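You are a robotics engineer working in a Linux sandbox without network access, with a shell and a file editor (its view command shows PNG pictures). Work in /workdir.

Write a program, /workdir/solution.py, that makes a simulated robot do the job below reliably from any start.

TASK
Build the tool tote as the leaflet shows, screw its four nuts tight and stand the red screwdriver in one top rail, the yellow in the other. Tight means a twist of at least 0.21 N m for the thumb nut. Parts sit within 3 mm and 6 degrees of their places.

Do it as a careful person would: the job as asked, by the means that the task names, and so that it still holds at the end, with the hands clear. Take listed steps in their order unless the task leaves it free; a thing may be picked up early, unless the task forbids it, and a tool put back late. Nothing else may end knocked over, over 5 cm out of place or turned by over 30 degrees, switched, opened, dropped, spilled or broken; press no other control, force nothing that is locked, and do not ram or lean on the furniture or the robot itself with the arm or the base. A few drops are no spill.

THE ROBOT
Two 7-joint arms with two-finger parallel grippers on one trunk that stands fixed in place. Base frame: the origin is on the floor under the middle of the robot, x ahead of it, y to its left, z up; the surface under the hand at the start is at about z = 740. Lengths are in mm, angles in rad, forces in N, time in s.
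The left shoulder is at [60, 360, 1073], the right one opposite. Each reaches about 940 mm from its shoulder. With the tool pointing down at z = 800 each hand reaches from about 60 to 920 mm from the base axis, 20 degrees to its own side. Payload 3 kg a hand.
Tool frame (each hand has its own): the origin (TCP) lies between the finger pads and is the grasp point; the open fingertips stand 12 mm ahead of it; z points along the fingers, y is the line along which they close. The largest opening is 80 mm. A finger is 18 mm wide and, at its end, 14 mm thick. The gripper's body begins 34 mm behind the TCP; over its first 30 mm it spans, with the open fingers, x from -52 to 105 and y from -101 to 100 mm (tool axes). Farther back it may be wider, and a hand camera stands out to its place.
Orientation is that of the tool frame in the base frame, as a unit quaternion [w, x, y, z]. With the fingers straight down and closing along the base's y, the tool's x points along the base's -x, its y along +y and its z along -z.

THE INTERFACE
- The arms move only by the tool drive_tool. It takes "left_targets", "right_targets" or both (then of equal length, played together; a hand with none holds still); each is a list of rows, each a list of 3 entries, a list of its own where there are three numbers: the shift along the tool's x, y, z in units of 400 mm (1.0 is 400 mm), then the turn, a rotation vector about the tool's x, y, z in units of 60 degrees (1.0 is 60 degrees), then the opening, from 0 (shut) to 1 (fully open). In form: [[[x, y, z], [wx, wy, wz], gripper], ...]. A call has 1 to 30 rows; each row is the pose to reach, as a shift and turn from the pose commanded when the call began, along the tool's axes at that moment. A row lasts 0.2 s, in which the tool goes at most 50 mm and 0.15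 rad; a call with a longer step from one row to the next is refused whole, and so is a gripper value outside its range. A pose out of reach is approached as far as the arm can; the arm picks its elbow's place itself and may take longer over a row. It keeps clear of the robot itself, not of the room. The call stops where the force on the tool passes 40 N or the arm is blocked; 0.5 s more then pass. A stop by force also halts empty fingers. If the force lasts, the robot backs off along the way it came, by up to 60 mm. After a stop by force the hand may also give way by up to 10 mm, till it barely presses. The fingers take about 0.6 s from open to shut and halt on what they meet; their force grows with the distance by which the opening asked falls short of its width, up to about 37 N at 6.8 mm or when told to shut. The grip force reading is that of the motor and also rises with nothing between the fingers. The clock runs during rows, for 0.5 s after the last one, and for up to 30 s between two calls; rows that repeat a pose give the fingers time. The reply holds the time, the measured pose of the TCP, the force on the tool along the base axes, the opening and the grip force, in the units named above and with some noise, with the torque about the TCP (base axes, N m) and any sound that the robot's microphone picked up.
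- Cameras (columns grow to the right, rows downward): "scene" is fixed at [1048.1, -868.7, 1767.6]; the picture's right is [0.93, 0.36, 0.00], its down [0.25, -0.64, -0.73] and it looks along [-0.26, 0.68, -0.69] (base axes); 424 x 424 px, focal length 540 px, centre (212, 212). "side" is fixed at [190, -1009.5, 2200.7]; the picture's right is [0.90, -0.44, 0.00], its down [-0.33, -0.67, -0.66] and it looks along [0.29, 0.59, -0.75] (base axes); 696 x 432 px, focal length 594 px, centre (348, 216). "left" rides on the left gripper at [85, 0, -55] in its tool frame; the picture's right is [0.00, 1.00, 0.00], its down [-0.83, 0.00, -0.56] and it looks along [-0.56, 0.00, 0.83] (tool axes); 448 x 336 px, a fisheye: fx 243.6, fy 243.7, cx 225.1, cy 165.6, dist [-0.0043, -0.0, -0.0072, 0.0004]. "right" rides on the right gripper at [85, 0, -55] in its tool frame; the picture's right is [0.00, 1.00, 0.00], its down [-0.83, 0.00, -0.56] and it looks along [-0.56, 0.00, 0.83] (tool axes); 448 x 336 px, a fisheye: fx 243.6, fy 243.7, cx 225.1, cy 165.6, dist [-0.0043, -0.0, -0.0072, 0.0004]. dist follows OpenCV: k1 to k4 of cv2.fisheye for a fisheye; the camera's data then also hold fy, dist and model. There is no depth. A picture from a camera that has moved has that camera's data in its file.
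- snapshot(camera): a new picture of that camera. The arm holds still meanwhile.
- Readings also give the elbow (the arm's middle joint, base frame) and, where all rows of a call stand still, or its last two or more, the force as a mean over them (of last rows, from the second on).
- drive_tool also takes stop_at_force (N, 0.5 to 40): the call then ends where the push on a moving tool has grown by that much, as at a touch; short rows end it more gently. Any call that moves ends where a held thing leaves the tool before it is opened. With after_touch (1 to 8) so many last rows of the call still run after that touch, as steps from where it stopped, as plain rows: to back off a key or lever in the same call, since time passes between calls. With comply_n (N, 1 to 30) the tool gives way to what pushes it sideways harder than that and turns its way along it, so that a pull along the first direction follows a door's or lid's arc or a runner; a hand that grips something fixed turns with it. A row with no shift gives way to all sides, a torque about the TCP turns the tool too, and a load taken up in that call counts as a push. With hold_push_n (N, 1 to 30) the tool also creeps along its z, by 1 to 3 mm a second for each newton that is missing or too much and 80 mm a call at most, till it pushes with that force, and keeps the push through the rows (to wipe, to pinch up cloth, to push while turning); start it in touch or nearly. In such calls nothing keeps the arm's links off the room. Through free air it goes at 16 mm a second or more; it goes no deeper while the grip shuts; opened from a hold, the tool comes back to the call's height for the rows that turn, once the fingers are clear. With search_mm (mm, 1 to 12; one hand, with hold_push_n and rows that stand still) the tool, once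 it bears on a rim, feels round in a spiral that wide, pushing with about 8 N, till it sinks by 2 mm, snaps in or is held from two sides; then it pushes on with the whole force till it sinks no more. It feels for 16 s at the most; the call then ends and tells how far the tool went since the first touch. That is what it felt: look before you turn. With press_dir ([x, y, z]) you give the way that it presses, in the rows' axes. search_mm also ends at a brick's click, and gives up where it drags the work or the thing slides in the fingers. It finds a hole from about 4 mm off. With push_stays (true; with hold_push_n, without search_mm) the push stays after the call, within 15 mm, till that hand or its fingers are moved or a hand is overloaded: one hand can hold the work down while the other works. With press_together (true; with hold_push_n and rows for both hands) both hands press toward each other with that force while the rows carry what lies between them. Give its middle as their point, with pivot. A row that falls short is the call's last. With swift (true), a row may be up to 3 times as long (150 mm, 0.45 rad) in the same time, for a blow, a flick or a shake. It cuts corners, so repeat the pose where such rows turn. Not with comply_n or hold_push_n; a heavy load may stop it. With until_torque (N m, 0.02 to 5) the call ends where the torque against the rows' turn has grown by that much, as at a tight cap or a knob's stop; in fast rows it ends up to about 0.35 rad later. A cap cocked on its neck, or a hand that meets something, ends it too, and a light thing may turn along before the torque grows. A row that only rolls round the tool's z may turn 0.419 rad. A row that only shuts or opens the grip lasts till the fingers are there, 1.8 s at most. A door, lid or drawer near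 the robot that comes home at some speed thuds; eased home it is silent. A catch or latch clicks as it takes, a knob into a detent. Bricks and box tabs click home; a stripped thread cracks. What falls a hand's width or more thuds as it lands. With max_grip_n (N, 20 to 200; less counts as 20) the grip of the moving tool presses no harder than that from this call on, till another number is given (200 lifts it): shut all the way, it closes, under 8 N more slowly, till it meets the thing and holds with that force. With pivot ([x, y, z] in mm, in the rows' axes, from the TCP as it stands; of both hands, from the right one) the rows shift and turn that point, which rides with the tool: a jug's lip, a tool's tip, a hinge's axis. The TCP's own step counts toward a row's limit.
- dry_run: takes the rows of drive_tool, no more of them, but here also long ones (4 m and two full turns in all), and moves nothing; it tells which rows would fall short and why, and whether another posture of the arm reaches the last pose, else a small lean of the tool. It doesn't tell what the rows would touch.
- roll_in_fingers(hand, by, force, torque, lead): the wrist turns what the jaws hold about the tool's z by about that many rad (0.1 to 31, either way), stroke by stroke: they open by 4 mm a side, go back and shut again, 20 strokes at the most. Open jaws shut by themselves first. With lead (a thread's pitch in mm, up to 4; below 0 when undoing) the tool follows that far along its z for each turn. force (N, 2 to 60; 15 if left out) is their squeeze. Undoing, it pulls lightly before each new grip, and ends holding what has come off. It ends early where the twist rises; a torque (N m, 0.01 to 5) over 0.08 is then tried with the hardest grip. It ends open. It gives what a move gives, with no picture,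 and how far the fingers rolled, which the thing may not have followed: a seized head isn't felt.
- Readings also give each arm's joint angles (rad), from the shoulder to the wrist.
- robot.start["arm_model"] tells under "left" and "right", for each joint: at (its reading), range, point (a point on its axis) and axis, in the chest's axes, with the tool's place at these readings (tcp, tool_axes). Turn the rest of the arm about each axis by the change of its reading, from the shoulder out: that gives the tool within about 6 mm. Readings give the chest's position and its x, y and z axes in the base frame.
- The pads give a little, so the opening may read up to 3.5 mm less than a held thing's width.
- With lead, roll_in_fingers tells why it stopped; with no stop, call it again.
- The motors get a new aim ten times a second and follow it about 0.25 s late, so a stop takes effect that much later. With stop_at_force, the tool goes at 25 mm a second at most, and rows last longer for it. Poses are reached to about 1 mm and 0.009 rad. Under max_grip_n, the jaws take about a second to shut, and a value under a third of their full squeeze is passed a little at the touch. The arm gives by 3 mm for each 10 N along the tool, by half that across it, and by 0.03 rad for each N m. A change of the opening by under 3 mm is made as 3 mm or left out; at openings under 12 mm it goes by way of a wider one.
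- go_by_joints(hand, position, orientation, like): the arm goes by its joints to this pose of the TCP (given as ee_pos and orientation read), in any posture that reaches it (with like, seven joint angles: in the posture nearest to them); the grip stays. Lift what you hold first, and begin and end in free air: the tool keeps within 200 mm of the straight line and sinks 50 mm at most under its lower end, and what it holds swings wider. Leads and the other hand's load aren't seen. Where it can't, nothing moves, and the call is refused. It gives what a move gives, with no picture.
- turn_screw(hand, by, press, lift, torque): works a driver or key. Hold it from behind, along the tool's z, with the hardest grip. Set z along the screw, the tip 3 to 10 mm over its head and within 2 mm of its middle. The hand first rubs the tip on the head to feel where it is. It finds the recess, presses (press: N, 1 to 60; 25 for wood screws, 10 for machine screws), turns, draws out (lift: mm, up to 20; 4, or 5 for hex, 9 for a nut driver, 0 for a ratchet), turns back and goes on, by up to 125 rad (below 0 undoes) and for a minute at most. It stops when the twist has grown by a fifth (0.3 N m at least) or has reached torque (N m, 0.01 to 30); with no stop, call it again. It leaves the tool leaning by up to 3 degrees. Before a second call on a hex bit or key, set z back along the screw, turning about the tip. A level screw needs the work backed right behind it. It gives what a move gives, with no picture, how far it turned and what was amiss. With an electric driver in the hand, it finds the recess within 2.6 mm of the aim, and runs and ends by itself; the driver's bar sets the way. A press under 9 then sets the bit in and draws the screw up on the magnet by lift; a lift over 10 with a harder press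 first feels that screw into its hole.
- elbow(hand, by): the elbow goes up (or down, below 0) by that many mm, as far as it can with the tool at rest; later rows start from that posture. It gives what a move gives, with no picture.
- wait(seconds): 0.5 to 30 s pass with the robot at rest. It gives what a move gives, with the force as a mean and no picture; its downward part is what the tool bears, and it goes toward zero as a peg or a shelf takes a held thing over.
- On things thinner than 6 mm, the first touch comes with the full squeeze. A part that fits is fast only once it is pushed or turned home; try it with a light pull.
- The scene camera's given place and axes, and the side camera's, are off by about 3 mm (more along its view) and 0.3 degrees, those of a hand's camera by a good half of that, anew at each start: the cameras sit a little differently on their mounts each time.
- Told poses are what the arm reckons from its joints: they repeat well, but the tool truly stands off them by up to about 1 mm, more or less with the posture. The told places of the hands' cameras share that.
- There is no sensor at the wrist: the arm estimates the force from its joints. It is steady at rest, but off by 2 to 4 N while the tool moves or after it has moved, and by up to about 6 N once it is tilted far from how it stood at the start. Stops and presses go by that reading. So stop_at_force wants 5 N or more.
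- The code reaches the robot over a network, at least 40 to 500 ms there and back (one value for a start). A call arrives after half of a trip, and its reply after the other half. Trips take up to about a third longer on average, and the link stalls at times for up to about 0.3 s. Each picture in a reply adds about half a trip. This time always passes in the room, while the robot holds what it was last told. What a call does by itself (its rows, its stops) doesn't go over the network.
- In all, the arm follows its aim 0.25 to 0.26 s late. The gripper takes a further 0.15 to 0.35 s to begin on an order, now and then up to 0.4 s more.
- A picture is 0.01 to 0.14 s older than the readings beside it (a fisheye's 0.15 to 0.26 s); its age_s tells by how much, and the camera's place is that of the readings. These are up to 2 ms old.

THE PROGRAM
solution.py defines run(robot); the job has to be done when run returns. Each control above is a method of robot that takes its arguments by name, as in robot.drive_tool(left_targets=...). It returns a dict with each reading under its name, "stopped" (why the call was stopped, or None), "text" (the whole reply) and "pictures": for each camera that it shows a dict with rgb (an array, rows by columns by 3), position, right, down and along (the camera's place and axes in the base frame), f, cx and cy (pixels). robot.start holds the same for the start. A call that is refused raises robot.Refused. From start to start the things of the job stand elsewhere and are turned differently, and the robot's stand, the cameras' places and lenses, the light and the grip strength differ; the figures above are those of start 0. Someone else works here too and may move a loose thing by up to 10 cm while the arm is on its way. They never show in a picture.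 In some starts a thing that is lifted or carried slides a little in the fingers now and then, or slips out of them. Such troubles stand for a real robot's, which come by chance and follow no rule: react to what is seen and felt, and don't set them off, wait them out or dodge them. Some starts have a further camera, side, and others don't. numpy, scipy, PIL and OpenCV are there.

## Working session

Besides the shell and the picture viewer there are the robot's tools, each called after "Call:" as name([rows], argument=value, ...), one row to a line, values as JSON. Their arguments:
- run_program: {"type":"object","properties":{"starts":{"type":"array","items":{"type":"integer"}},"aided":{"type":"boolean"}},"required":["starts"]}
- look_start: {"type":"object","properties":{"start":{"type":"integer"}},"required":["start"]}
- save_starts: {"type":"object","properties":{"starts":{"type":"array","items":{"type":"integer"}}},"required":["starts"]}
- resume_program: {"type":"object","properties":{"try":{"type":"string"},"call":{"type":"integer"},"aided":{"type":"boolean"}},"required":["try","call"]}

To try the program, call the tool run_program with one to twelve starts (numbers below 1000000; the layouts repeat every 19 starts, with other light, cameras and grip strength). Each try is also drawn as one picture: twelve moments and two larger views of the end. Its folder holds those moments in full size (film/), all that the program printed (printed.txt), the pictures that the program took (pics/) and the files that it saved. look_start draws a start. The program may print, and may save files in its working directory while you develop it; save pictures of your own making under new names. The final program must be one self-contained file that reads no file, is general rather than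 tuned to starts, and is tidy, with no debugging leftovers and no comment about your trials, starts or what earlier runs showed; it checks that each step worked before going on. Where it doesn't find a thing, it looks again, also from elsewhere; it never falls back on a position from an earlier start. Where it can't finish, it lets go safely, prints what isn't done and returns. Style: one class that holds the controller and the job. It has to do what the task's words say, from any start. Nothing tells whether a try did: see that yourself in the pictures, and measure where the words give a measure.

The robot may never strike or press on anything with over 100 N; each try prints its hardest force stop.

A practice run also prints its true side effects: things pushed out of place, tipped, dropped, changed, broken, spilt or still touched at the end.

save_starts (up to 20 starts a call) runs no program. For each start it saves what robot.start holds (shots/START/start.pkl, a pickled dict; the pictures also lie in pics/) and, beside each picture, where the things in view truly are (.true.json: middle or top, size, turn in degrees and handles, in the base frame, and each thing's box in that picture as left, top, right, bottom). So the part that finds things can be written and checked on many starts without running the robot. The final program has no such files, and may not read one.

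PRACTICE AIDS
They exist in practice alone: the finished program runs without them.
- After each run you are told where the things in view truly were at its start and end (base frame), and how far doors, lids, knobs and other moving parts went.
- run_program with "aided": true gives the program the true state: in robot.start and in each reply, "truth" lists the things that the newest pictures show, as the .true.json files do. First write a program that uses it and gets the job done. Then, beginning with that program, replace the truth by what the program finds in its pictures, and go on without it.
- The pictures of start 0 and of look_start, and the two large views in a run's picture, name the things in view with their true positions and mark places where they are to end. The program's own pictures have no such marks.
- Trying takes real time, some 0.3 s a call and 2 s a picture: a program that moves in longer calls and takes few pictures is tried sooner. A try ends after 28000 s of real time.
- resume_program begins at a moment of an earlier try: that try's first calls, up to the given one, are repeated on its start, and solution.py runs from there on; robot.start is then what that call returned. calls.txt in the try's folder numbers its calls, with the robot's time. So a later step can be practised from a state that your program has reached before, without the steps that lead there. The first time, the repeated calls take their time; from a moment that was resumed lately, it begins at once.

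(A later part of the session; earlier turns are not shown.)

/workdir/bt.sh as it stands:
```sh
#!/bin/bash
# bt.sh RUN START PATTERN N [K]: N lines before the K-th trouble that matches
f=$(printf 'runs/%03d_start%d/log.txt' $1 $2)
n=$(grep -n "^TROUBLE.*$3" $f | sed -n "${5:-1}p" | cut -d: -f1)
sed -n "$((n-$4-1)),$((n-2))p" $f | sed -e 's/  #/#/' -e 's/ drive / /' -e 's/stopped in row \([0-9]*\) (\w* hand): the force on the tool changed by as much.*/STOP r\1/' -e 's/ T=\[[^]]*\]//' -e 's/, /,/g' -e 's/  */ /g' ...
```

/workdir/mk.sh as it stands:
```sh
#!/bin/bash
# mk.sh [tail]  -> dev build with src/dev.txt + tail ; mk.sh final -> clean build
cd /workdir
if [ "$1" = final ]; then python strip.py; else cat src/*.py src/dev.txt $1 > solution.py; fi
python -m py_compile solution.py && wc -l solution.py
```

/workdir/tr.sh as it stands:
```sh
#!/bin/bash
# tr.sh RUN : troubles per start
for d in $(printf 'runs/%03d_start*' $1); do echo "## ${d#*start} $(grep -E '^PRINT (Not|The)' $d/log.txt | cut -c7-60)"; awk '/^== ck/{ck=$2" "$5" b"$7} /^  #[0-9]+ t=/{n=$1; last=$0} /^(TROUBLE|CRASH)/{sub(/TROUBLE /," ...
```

Call:
run_program(starts=[210,211,212,213,214], aided=true)

```text
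start 210: the program ran to its end; ended at 1229 s after 629 calls; force stops 0; side effects: none; picture: runs/029_start210/film.png
truly, at the start (base frame, mm): tote floor middle [730.0, 50.0, 793.0], turned -90.0 degrees; slotted corner post middle [873.0, -6.0, 777.0], turned -22.0 degrees; slotted corner post middle [588.0, -264.0, 777.0], turned 173.0 degrees; slotted corner post middle [605.0, -75.0, 777.0], turned 81.0 degrees; slotted corner post middle [824.0, -373.0, 777.0], turned 2.0 degrees; long side board middle [722.0, 360.0, 781.0], turned -99.0 degrees; short end board middle [586.0, 311.0, 781.0], turned -99.0 degrees; notched divider middle [648.0, 299.0, 783.0], turned -99.0 degrees; long side board middle [784.0, 350.0, 781.0], turned -99.0 degrees; short end board middle [609.0, 449.0, 781.0], turned -99.0 degrees; notched divider middle [671.0, 441.0, 783.0], turned -99.0 degrees; handle board middle [846.0, 340.0, 820.0], turned -99.0 degrees; top rail middle [757.0, -147.0, 745.0], turned -87.0 degrees; short screwdriver middle [942.0, -349.0, 812.0], turned -102.0 degrees; top rail middle [779.0, -276.0, 745.0], turned -93.0 degrees; short screwdriver middle [960.0, -264.0, 812.0], turned -102.0 degrees
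truly, at the end (base frame, mm): tote floor middle [651.0, -45.0, 793.0], turned -98.0 degrees; slotted corner post middle [727.0, 60.0, 791.0], turned -98.0 degrees; slotted corner post middle [693.0, -167.0, 791.0], turned 172.0 degrees; slotted corner post middle [609.0, 77.0, 791.0], turned 81.0 degrees; slotted corner post middle [574.0, -150.0, 791.0], turned -8.0 degrees; long side board middle [710.0, -54.0, 793.0], turned -98.0 degrees; short end board middle [634.0, -158.0, 793.0], turned 172.0 degrees; notched divider middle [647.0, -75.0, 791.0], turned 172.0 degrees; long side board middle [592.0, -36.0, 793.0], turned -99.0 degrees; short end board middle [667.0, 69.0, 793.0], turned 172.0 degrees; notched divider middle [656.0, -16.0, 791.0], turned 172.0 degrees; handle board middle [651.0, -46.0, 828.0], turned -98.0 degrees; top rail middle [660.0, -348.0, 745.0], turned -120.0 degrees; short screwdriver middle [942.0, -349.0, 812.0], turned -102.0 degrees; top rail middle [779.0, -276.0, 745.0], turned -93.0 degrees; short screwdriver middle [960.0, -264.0, 812.0], turned -102.0 degrees

start 211: the program ran to its end; ended at 1307 s after 599 calls; force stops 1, the hardest at 40 N; side effects: none; picture: runs/029_start211/film.png
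truly, at the start (base frame, mm): tote floor middle [815.0, 77.0, 793.0], turned 96.0 degrees; slotted corner post middle [652.0, 104.0, 777.0], turned 80.0 degrees; slotted corner post middle [610.0, 24.0, 777.0], turned 129.0 degrees; slotted corner post middle [650.0, -73.0, 777.0], turned -15.0 degrees; slotted corner post middle [638.0, -421.0, 777.0], turned 25.0 degrees; long side board middle [707.0, 398.0, 781.0], turned -81.0 degrees; short end board middle [593.0, 310.0, 781.0], turned -81.0 degrees; notched divider middle [656.0, 317.0, 783.0], turned -81.0 degrees; long side board middle [770.0, 408.0, 781.0], turned -81.0 degrees; short end board middle [572.0, 448.0, 781.0], turned -81.0 degrees; notched divider middle [634.0, 460.0, 783.0], turned -81.0 degrees; handle board middle [832.0, 417.0, 820.0], turned -81.0 degrees; top rail middle [665.0, -166.0, 745.0], turned 90.0 degrees; short screwdriver middle [876.0, -301.0, 812.0], turned -91.0 degrees; top rail middle [719.0, -238.0, 745.0], turned -91.0 degrees; short screwdriver middle [878.0, -213.0, 812.0], turned -91.0 degrees
truly, at the end (base frame, mm): tote floor middle [636.0, -32.0, 793.0], turned 87.0 degrees; slotted corner post middle [691.0, -150.0, 791.0], turned 87.0 degrees; slotted corner post middle [581.0, 85.0, 791.0], turned 85.0 degrees; slotted corner post middle [571.0, -144.0, 791.0], turned -1.0 degrees; slotted corner post middle [702.0, 80.0, 791.0], turned 87.0 degrees; long side board middle [576.0, -29.0, 793.0], turned -93.0 degrees; short end board middle [642.0, 82.0, 793.0], turned -3.0 degrees; notched divider middle [635.0, -62.0, 791.0], turned -3.0 degrees; long side board middle [697.0, -36.0, 793.0], turned 87.0 degrees; short end board middle [631.0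, -147.0, 793.0], turned -3.0 degrees; notched divider middle [637.0, -2.0, 791.0], turned -3.0 degrees; handle board middle [636.0, -32.0, 828.0], turned -93.0 degrees; top rail middle [770.0, -432.0, 745.0], turned -90.0 degrees; short screwdriver middle [876.0, -301.0, 812.0], turned -91.0 degrees; top rail middle [719.0, -238.0, 745.0], turned -91.0 degrees; short screwdriver middle [878.0, -213.0, 812.0], turned -91.0 degrees

start 212: the program ran to its end; ended at 807 s after 461 calls; force stops 0; side effects: none; picture: runs/029_start212/film.png
truly, at the start (base frame, mm): tote floor middle [720.0, 44.0, 793.0], turned 175.0 degrees; slotted corner post middle [552.0, -130.0, 777.0], turned -17.0 degrees; slotted corner post middle [801.0, -295.0, 777.0], turned -92.0 degrees; slotted corner post middle [884.0, -86.0, 777.0], turned 32.0 degrees; slotted corner post middle [758.0, -88.0, 777.0], turned 106.0 degrees; long side board middle [722.0, 360.0, 781.0], turned -92.0 degrees; short end board middle [594.0, 294.0, 781.0], turned -92.0 degrees; notched divider middle [657.0, 290.0, 783.0], turned -92.0 degrees; long side board middle [785.0, 358.0, 781.0], turned -92.0 degrees; short end board middle [598.0, 434.0, 781.0], turned -92.0 degrees; notched divider middle [661.0, 434.0, 783.0], turned -92.0 degrees; handle board middle [848.0, 356.0, 820.0], turned -92.0 degrees; top rail middle [722.0, -150.0, 745.0], turned 91.0 degrees; short screwdriver middle [882.0, -384.0, 812.0], turned -92.0 degrees; top rail middle [746.0, -220.0, 745.0], turned -89.0 degrees; short screwdriver middle [886.0, -296.0, 812.0], turned -92.0 degrees
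truly, at the end (base frame, mm): tote floor middle [651.0, -41.0, 793.0], turned 101.0 degrees; slotted corner post middle [688.0, 83.0, 791.0], turned -79.0 degrees; slotted corner post middle [614.0, -166.0, 791.0], turned -79.0 degrees; slotted corner post middle [732.0, -143.0, 791.0], turned 100.0 degrees; slotted corner post middle [570.0, 60.0, 791.0], turned 11.0 degrees; long side board middle [710.0, -29.0, 793.0], turned -79.0 degrees; short end board middle [674.0, -154.0, 793.0], turned -169.0 degrees; notched divider middle [656.0, -70.0, 791.0], turned -169.0 degrees; long side board middle [592.0, -53.0, 793.0], turned 101.0 degrees; short end board middle [630.0, 72.0, 793.0], turned -169.0 degrees; notched divider middle [645.0, -11.0, 791.0], turned -169.0 degrees; handle board middle [651.0, -41.0, 828.0], turned -79.0 degrees; top rail middle [610.0, -350.0, 745.0], turned 120.0 degrees; short screwdriver middle [882.0, -384.0, 812.0], turned -92.0 degrees; top rail middle [746.0, -220.0, 745.0], turned -89.0 degrees; short screwdriver middle [886.0, -296.0, 812.0], turned -92.0 degrees

start 213: the program ran to its end; ended at 1415 s after 668 calls; force stops 0; side effects: none; picture: runs/029_start213/film.png
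truly, at the start (base frame, mm): tote floor middle [754.0, 63.0, 793.0], turned 11.0 degrees; slotted corner post middle [576.0, -373.0, 777.0], turned -108.0 degrees; slotted corner post middle [716.0, -361.0, 777.0], turned -43.0 degrees; slotted corner post middle [604.0, -237.0, 777.0], turned 97.0 degrees; slotted corner post middle [808.0, -94.0, 777.0], turned 13.0 degrees; long side board middle [737.0, 348.0, 781.0], turned -99.0 degrees; short end board middle [602.0, 298.0, 781.0], turned -99.0 degrees; notched divider middle [664.0, 287.0, 783.0], turned -99.0 degrees; long side board middle [799.0, 338.0, 781.0], turned -99.0 degrees; short end board middle [623.0, 437.0, 781.0], turned -99.0 degrees; notched divider middle [686.0, 429.0, 783.0], turned -99.0 degrees; handle board middle [861.0, 329.0, 820.0], turned -99.0 degrees; top rail middle [555.0, -51.0, 745.0], turned -180.0 degrees; short screwdriver middle [858.0, -337.0, 812.0], turned -100.0 degrees; top rail middle [712.0, -220.0, 745.0], turned -135.0 degrees; short screwdriver middle [874.0, -250.0, 812.0], turned -100.0 degrees
truly, at the end (base frame, mm): tote floor middle [636.0, -32.0, 793.0], turned 87.0 degrees; slotted corner post middle [581.0, 85.0, 791.0], turned -94.0 degrees; slotted corner post middle [701.0, 79.0, 791.0], turned -3.0 degrees; slotted corner post middle [570.0, -144.0, 791.0], turned 179.0 degrees; slotted corner post middle [691.0, -150.0, 791.0], turned 87.0 degrees; long side board middle [576.0, -29.0, 793.0], turned -93.0 degrees; short end board middle [630.0, -146.0, 793.0], turned 177.0 degrees; notched divider middle [635.0, -62.0, 791.0], turned 177.0 degrees; long side board middle [697.0, -35.0, 793.0], turned 87.0 degrees; short end board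 middle [642.0, 82.0, 793.0], turned 177.0 degrees; notched divider middle [637.0, -2.0, 791.0], turned 177.0 degrees; handle board middle [636.0, -32.0, 828.0], turned -92.0 degrees; top rail middle [685.0, -433.0, 745.0], turned -120.0 degrees; short screwdriver middle [858.0, -342.0, 812.0], turned -104.0 degrees; top rail middle [694.0, -278.0, 745.0], turned -90.0 degrees; short screwdriver middle [880.0, -258.0, 812.0], turned -96.0 degrees

start 214: the program ran to its end; ended at 1257 s after 682 calls; force stops 0; side effects: none; picture: runs/029_start214/film.png
truly, at the start (base frame, mm): tote floor middle [790.0, 95.0, 793.0], turned 93.0 degrees; slotted corner post middle [618.0, -79.0, 777.0], turned -35.0 degrees; slotted corner post middle [632.0, 31.0, 777.0], turned 164.0 degrees; slotted corner post middle [637.0, -257.0, 777.0], turned 117.0 degrees; slotted corner post middle [717.0, -250.0, 777.0], turned -78.0 degrees; long side board middle [722.0, 425.0, 781.0], turned -88.0 degrees; short end board middle [597.0, 352.0, 781.0], turned -88.0 degrees; notched divider middle [661.0, 352.0, 783.0], turned -88.0 degrees; long side board middle [785.0, 427.0, 781.0], turned -88.0 degrees; short end board middle [594.0, 492.0, 781.0], turned -88.0 degrees; notched divider middle [657.0, 496.0, 783.0], turned -88.0 degrees; handle board middle [848.0, 429.0, 820.0], turned -88.0 degrees; top rail middle [762.0, -92.0, 745.0], turned 89.0 degrees; short screwdriver middle [889.0, -263.0, 812.0], turned -97.0 degrees; top rail middle [763.0, -172.0, 745.0], turned -90.0 degrees; short screwdriver middle [899.0, -176.0, 812.0], turned -97.0 degrees
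truly, at the end (base frame, mm): tote floor middle [638.0, 9.0, 793.0], turned 103.0 degrees; slotted corner post middle [605.0, -117.0, 791.0], turned 14.0 degrees; slotted corner post middle [670.0, 134.0, 791.0], turned 102.0 degrees; slotted corner post middle [553.0, 107.0, 791.0], turned 103.0 degrees; slotted corner post middle [723.0, -89.0, 791.0], turned -77.0 degrees; long side board middle [578.0, -5.0, 793.0], turned -77.0 degrees; short end board middle [664.0, -103.0, 793.0], turned 14.0 degrees; notched divider middle [631.0, 38.0, 791.0], turned -167.0 degrees; long side board middle [696.0, 22.0, 793.0], turned 103.0 degrees; short end board middle [612.0, 121.0, 793.0], turned -167.0 degrees; notched divider middle [645.0, -20.0, 791.0], turned -167.0 degrees; handle board middle [638.0, 8.0, 828.0], turned -77.0 degrees; top rail middle [744.0, -346.0, 745.0], turned -90.0 degrees; short screwdriver middle [889.0, -263.0, 812.0], turned -97.0 degrees; top rail middle [746.0, -171.0, 745.0], turned -90.0 degrees; short screwdriver middle [899.0, -176.0, 812.0], turned -97.0 degrees
```

```bash
cd /workdir && ./tr.sh 29 | cut -c1-150; for s in 210 211 212 213 214; do echo "$s: $(grep -E '^height (divider|handle)' runs/029_start$s/log.txt | cut -d' ' -f2- | tr '\n' ';')"; done; grep -h -A0 "^searched" runs/029_start21*/log.txt | cut -c1-60 | head -3; grep -h "\[3, 6, 2" runs/029_start21*/log.txt | sed -e 's/ T=\[[^]]*\]//' | cut -c1-330 | head -16; cut -c1-150 x/dry.out | grep -c . ; grep -i "trouble\|error\|REACH" x/dry.out | cut -c1-200 | head
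```

```text
## 210 The run ends at rail
  ck14 t=498.2 b4 #252 a short board slipped out of the fingers _put_in>bring_over>travel>_drop_drive>drive>check_grips
  ck16 t=650.6 b5 #326 a short board slipped out of the fingers _put_in>bring_over>pick>move>_drop_drive>drive>check_grips
  ck17 t=723.7 b5 #372 a short board slipped out of the fingers _put_in>bring_over>travel>_drop_drive>drive>check_grips
  ck23 t=1021.1 b10 #543 a handle board was dropped at row 11 of 20 _put_in>bring_over>travel>_drop_drive
## 211 The run ends at rail
  ck11 t=591.7 b7 #287 a long board was dropped at row 5 of 23 _put_in>bring_over>travel>_drop_drive
  ck12 t=715.0 b7 #339 a long board that had fallen was drawn into the open _<genexpr>>rescue><genexpr>>slide
  ck18 t=1086.5 b10 #510 a handle board was dropped at row 7 of 22 _put_in>bring_over>travel>_drop_drive
## 212 The run ends at rail
  ck15 t=643.8 b10 #392 a handle board was dropped at row 9 of 21 _put_in>bring_over>travel>_drop_drive
## 213 The run ends at rail
  ck12 t=636.0 b7 #314 a long board slipped out of the fingers _put_in>bring_over>pick>move>_drop_drive>drive>check_grips
  ck13 t=710.9 b7 #360 a long board slipped out of the fingers _put_in>bring_over>travel>_drop_drive>drive>check_grips
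  ck19 t=1118.7 b10 #545 a handle board is not where it was _put_in>bring_over>pick>take_hold>come_to>sight
  ck20 t=1199.7 b10 #595 a handle board was dropped at row 12 of 29 _put_in>bring_over>travel>_drop_drive
## 214 The run ends at rail
  ck10 t=425.9 b4 #240 a short board was dropped at row 4 of 16 _put_in>bring_over>travel>_drop_drive
  ck11 t=537.2 b4 #293 a short board that had fallen was drawn into the open _<genexpr>>rescue><genexpr>>slide
  ck18 t=815.6 b7 #450 a long board was dropped at row 7 of 30 _put_in>bring_over>travel>_drop_drive
  ck22 t=1064.5 b10 #597 a handle board was dropped at row 9 of 22 _put_in>bring_over>travel>_drop_drive
210: divider 0 0.9;divider 0 0.5;handle 0 -0.1;
211: divider 0 4.9;divider 1 0.7;divider 0 4.7;divider 1 2.1;handle 0 4.5;handle 1 0.4;
212: divider 0 4.7;divider 1 -0.4;divider 0 0.4;handle 0 -0.1;
213: divider 0 1.2;divider 0 4.1;divider 1 2.3;divider 2 1.0;handle 0 1.2;
214: divider 0 4.3;divider 1 0.7;divider 0 0.8;handle 0 0.3;
searched 322.0, 1351.9]
--
searched  1.072, -1.962]
  #494 t=1082.6 drive l [3, 6, 2, [0.004594980254965107, 0.005418427235431781, 0.9999747630829243]] p=[613.6, -1.0, 820.7] F=[-0.4, -0.1, 0.2] w=6.0 g=29.2 stopped in row 3 (left hand): it sank and bears again, or is held from two sides; the commanded pose is now the measured one the left tool went since the first touch: [-5.2, 
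  #352 t=593.8 drive l [3, 6, 2, [-0.016129966266111642, -0.012282108376277984, 0.9997944658789062]] p=[677.7, -64.2, 818.7] F=[0.5, 0.7, -0.2] w=6.1 g=27.0 stopped in row 3 (left hand): it sank and bears again, or is held from two sides; the commanded pose is now the measured one the left tool went since the first touch: [-0.7,
  #521 t=1089.0 drive l [3, 6, 2, [0.058510843021354904, -0.004825521743363504, 0.9982751101719578]] p=[613.9, 0.2, 820.8] F=[0.0, 0.3, 7.1] w=6.0 g=43.6  the left tool went since the first touch: [-1.5, 1.2, -0.7]
  #536 t=1114.8 drive l [3, 6, 2, [0.0736026298384656, -0.00469802767013895, 0.9972765822061966]] p=[614.2, -0.5, 820.2] F=[-0.2, 2.2, 1.2] w=6.0 g=44.3 stopped in row 3 (left hand): it sank and bears again, or is held from two sides; the commanded pose is now the measured one the left tool went since the first touch: [-2.3, -0.
  #553 t=1013.1 drive l [3, 6, 2, [0.002179938516740908, -0.0027383289622466495, 0.9999938746925193]] p=[653.0, 42.5, 819.1] F=[0.3, 0.7, 1.4] w=5.9 g=32.9 stopped in row 3 (left hand): it sank and bears again, or is held from two sides; the commanded pose is now the measured one the left tool went since the first touch: [1.0, 1
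19
```

```bash
cd /workdir && grep -H "\[3, 6, 2" runs/029_start21*/log.txt | sed -e 's/ T=\[[^]]*\]//' -e 's/\[3, 6, 2, [^]]*\]\]//' -e 's/stopped in row.*first touch/ SANK/' | cut -c9-200; grep -n "stopped in row" runs/029_start211/log.txt | grep -v "as much as\|it sank" | cut -c1-330; n=$(grep -n "stopped in row" runs/029_start211/log.txt | grep -v "as much as\|it sank" | head -1 | cut -d: -f1); sed -n "$((n-12)),$((n+4))p" runs/029_start211/log.txt | sed -e 's/ T=\[[^]]*\]//' | cut -c1-150; ./bt.sh 29 213 "not where" 14; cut -c1-170 x/dry.out | head -3
```

```text
_start211/log.txt:  #494 t=1082.6 drive l  p=[613.6, -1.0, 820.7] F=[-0.4, -0.1, 0.2] w=6.0 g=29.2  SANK: [-5.2, 1.3, -2.3] stops so far: 1, the hardest at 40 N stopped in row 3 (left hand): i
_start212/log.txt:  #352 t=593.8 drive l  p=[677.7, -64.2, 818.7] F=[0.5, 0.7, -0.2] w=6.1 g=27.0  SANK: [-0.7, 3.8, -4.1] stopped in row 3 (left hand): it sank and bears again, or is held fro
_start213/log.txt:  #521 t=1089.0 drive l  p=[613.9, 0.2, 820.8] F=[0.0, 0.3, 7.1] w=6.0 g=43.6  the left tool went since the first touch: [-1.5, 1.2, -0.7]
_start213/log.txt:  #536 t=1114.8 drive l  p=[614.2, -0.5, 820.2] F=[-0.2, 2.2, 1.2] w=6.0 g=44.3  SANK: [-2.3, -0.8, -4.1] stopped in row 3 (left hand): it sank and bears again, or is held fr
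_start214/log.txt:  #553 t=1013.1 drive l  p=[653.0, 42.5, 819.1] F=[0.3, 0.7, 1.4] w=5.9 g=32.9  SANK: [1.0, 1.2, -4.0] stopped in row 3 (left hand): it sank and bears again, or is held from 
503:  #337 t=742.9 drive l [14, 8, [-0.10163566927188165, 0.008424900033438562, 0.9947860130656659]] p=[806.5, 114.1, 753.1] F=[1.4, -0.4, 3.6] T=[0.32, 0.21, -0.02] w=0.0 g=0.1 stopped in row 12 (left hand): the force on the tool passed its limit at 40 N (the readings are from after the stop); the commanded pose is now the meas
close long [(array([767., 390., 765.]), 90, 0.9), (array([767., 390., 764.]), 90, 0.9)]
== ck12 call 328 t=715.0 built 7 cpu 82
  #329 t=723.9 drive l [20] p=[768.9, 352.0, 935.2] F=[1.3, -0.6, 0.0] w=0.0 g=22.9 
  #330 t=728.0 drive l [16] p=[766.2, 326.0, 892.0] F=[1.2, -1.1, 0.6] w=0.0 g=22.8 
  #331 pic 103 left
sight long [-0.   -1.25 -0.54 -1.47 -0.07  0.58] 0.74 [0.12 0.2  0.36 0.24 0.39 0.11]
  #332 t=730.6 drive l [5] p=[769.9, 324.4, 825.4] F=[-1.4, -1.0, -1.3] w=0.0 g=22.4 
  #333 pic 104 left
sight long [-0.25  0.89 -0.09  0.56  0.16 -0.25] 0.93 [0.11 0.17 0.28 0.16 0.26 0.08]
  #334 t=732.6 drive l [2] p=[774.7, 325.0, 787.8] F=[1.1, 0.9, 0.5] w=0.0 g=22.6 
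  #335 t=734.7 drive l [6, 5] p=[775.1, 324.9, 781.3] F=[0.2, 1.3, -0.2] w=0.0 g=22.5 stopped in row 5 (left hand): the force on the tool changed by a
  #336 t=739.6 drive l [20, 8, [-0.10163566927188165, 0.008424900033438562, 0.9947860130656659]] p=[791.7, 210.8, 770.4] F=[-0.7, -0.1, 1.7] w=0.0 g=2
  #337 t=742.9 drive l [14, 8, [-0.10163566927188165, 0.008424900033438562, 0.9947860130656659]] p=[806.5, 114.1, 753.1] F=[1.4, -0.4, 3.6] w=0.0 g=0.
  #338 t=744.2 drive l [2] p=[806.6, 114.6, 762.4] F=[0.6, -1.2, -0.8] w=0.0 g=0.1  stops so far: 1, the hardest at 40 N
  #339 t=746.0 drive l [4] p=[799.9, 114.1, 822.9] F=[0.4, 0.0, -0.1] w=0.0 g=0.1  stops so far: 1, the hardest at 40 N
TROUBLE a long board that had fallen was drawn into the open _build>step><genexpr>>rescue><genexpr>>slide
  #340 t=747.9 drive l [5] p=[793.8, 114.4, 882.1] F=[-0.6, -0.6, 0.1] w=0.0 g=0.0  stops so far: 1, the hardest at 40 N
#540 pic 164 right
tote right [-1.94 0.03 0.16 0.04 0.17 -0.12] 0.75 [0.16 0.11 0.12 0.07 0.05 0.04]
seated divider [ 0.55 -0.33 0.32 -0.04 0.03 0.39] 0.69
== ck19 call 540 t=1118.7 built 10 cpu 117
#541 t=1124.5 r [16] p=[430.5,-479.6,1049.8] F=[0.2,1.6,-1.4] w=79.5 g=0.1 
#542 t=1129.0 l [18] p=[822.6,314.2,995.4] F=[-1.3,-0.2,0.3] w=61.2 g=0.1 
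#543 t=1130.7 elbow l [300] p=[822.6,314.5,995.4] F=[-1.5,2.7,1.9] w=61.2 g=0.0 left hand out of reach,approached as far as the arm can: row 1
elbow 84.4973597026415 45.62676994989023
#544 pic 165 left
rack [ 4.76 4.39 -0.02 -0. 0.01 0.55] 0.35 [0.32 0.2 0.29 0.08 0.1 0.15]
sight handle [ 4.83 4.44 -0.06 0.01 0.01 0.48] 0.35 [0.23 0.23 0.29 0.12 0.09 0.11]
#545 t=1133.5 l [6] p=[860.8,303.4,929.7] F=[-1.2,0.7,-0.5] w=61.2 g=0.1 
#546 pic 166 left
rack [-1.89 0.61 -0.01 0.03 -0.01 0.5 ] 0.31 [0.29 0.25 0.28 0.09 0.1 0.12]
0 poR poL poR/5 poL/10 slide-raR25 raR>/5$5 slide-ra00 PULL-40 slide-raR79 raR> PULL-40 nuR>/30$11 PULL80 DRAG(650,10,110|4) .. raR raR/5$5 nuR [123] nuR [123] nuR [102] 
1 poR poR poL raR>/15$7 nuR> DRAG(612,-30,90|0) poL/35$9 nuR>/30$12 .. raR raR nuR [123] nuR [123] nuR [72] nuR>/5$4 nuR [84] reR/30$8 <0> yeR/40$9 <30> [829s cpu 47]
2 poR poL raR>$4 poR> DRAG(630,-30,90|0) poR poR .. raR raR/10$8 nuR [120] nuR [120] nuR>/25$8 nuR [69] nuR>/15$4 nuR [84] reR/5 <15> yeR/10 <15> [812s cpu 31]
```

```bash
cd /workdir && sed -i '/log("searched"/d' src/65_handle.py && ./mk.sh final && python chk.py && grep -n "log(\|checkpoint\|traceback\|pickle\|open(\|truth" solution.py; sed -n 1,32p solution.py; grep -n "print(" solution.py; awk 'length>135' solution.py | wc -l; grep -n -B3 -A8 "on the rim of its groove" solution.py; python -c "import solution"; cp solution.py x/final_v1.py
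```

```text
2483 solution.py
unused {'grasps', 'run', 'side_grasps'}
no attr set() unused methods {'build', '__init__'}
"""Build the tool tote of the leaflet with two arms and their hand cameras.

Lengths are in mm and angles in degrees unless named otherwise. A pose is a 4 x 4 matrix.
Parts are found in plan views made from the hand cameras' pictures; their exact poses come from
fitting the edges of small solid models to the pictures.
"""
import itertools
import math
from collections import namedtuple
from types import SimpleNamespace

import cv2
import numpy as np
from numpy.linalg import inv
from scipy.ndimage import maximum_filter1d
from scipy.optimize import least_squares
from scipy.spatial import cKDTree
from scipy.spatial.transform import Rotation

# ---------------------------------------------------------------- poses

TABLE = 740.0
UP = np.array([0.0, 0.0, 1.0])
NOTHING = np.zeros((0, 3))


def pose(x=0.0, y=0.0, z=0.0, yaw=0.0):
    c, s = np.cos(np.radians(yaw)), np.sin(np.radians(yaw))
    return np.array([[c, -s, 0, x], [s, c, 0, y], [0, 0, 1, z], [0, 0, 0, 1.0]])


def twist(x):
302:def footprint(kind):
1779:            rims = spots[:, None] + carry(pose(yaw=yaw), footprint(part.kind))
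1867:        swept = np.concatenate([carry(T @ block.pose, footprint("block")) for T in route])
1900:        small = [(carry(p.pose, footprint(p.kind)), any(p is s for s in stuck),
2132:        blocking = [p for p in self.small() if tree.query(carry(p.pose, footprint(p.kind))[:, :2])[0].min() < 8]
2459:                print(f"While leaving: {trouble}.")
2473:                print(f"Taking stock again: {trouble}.")
2479:        print("Not done: " + ", ".join(undone) + "." if undone else "The tote is built.")
1
2080-        for attempt, (dx, dy, yaw) in enumerate(DITHER):
2081-            goal = self.line_up(hand, move.seat @ pose(dx, dy, 0, yaw), height + 5, 1 if attempt else 3)
2082-            height = self.lower(hand, goal)
2083:            if attempt and part.kind == "divider" and 2.3 < height < 7:     # on the rim of its groove
2084-                self.drive(hand, [self.aim[hand]] * 3, hold_push_n=6, search_mm=2, press_dir=(-goal[2, :3]).tolist())
2085-                height = self.over(hand, goal)
2086-            if height < (12 if part.kind == "rail" else 2.3):       # a rail that is on its rods drops the rest
2087-                break
2088-            self.move(hand, raised(self.aim[hand], height + 5 - self.over(hand, goal)), step=5, rest=2)
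2089-        else:
2090-            raise Trouble(f"a {info.name} does not go into its place")
2091-        self.felt_home = move.seat
```

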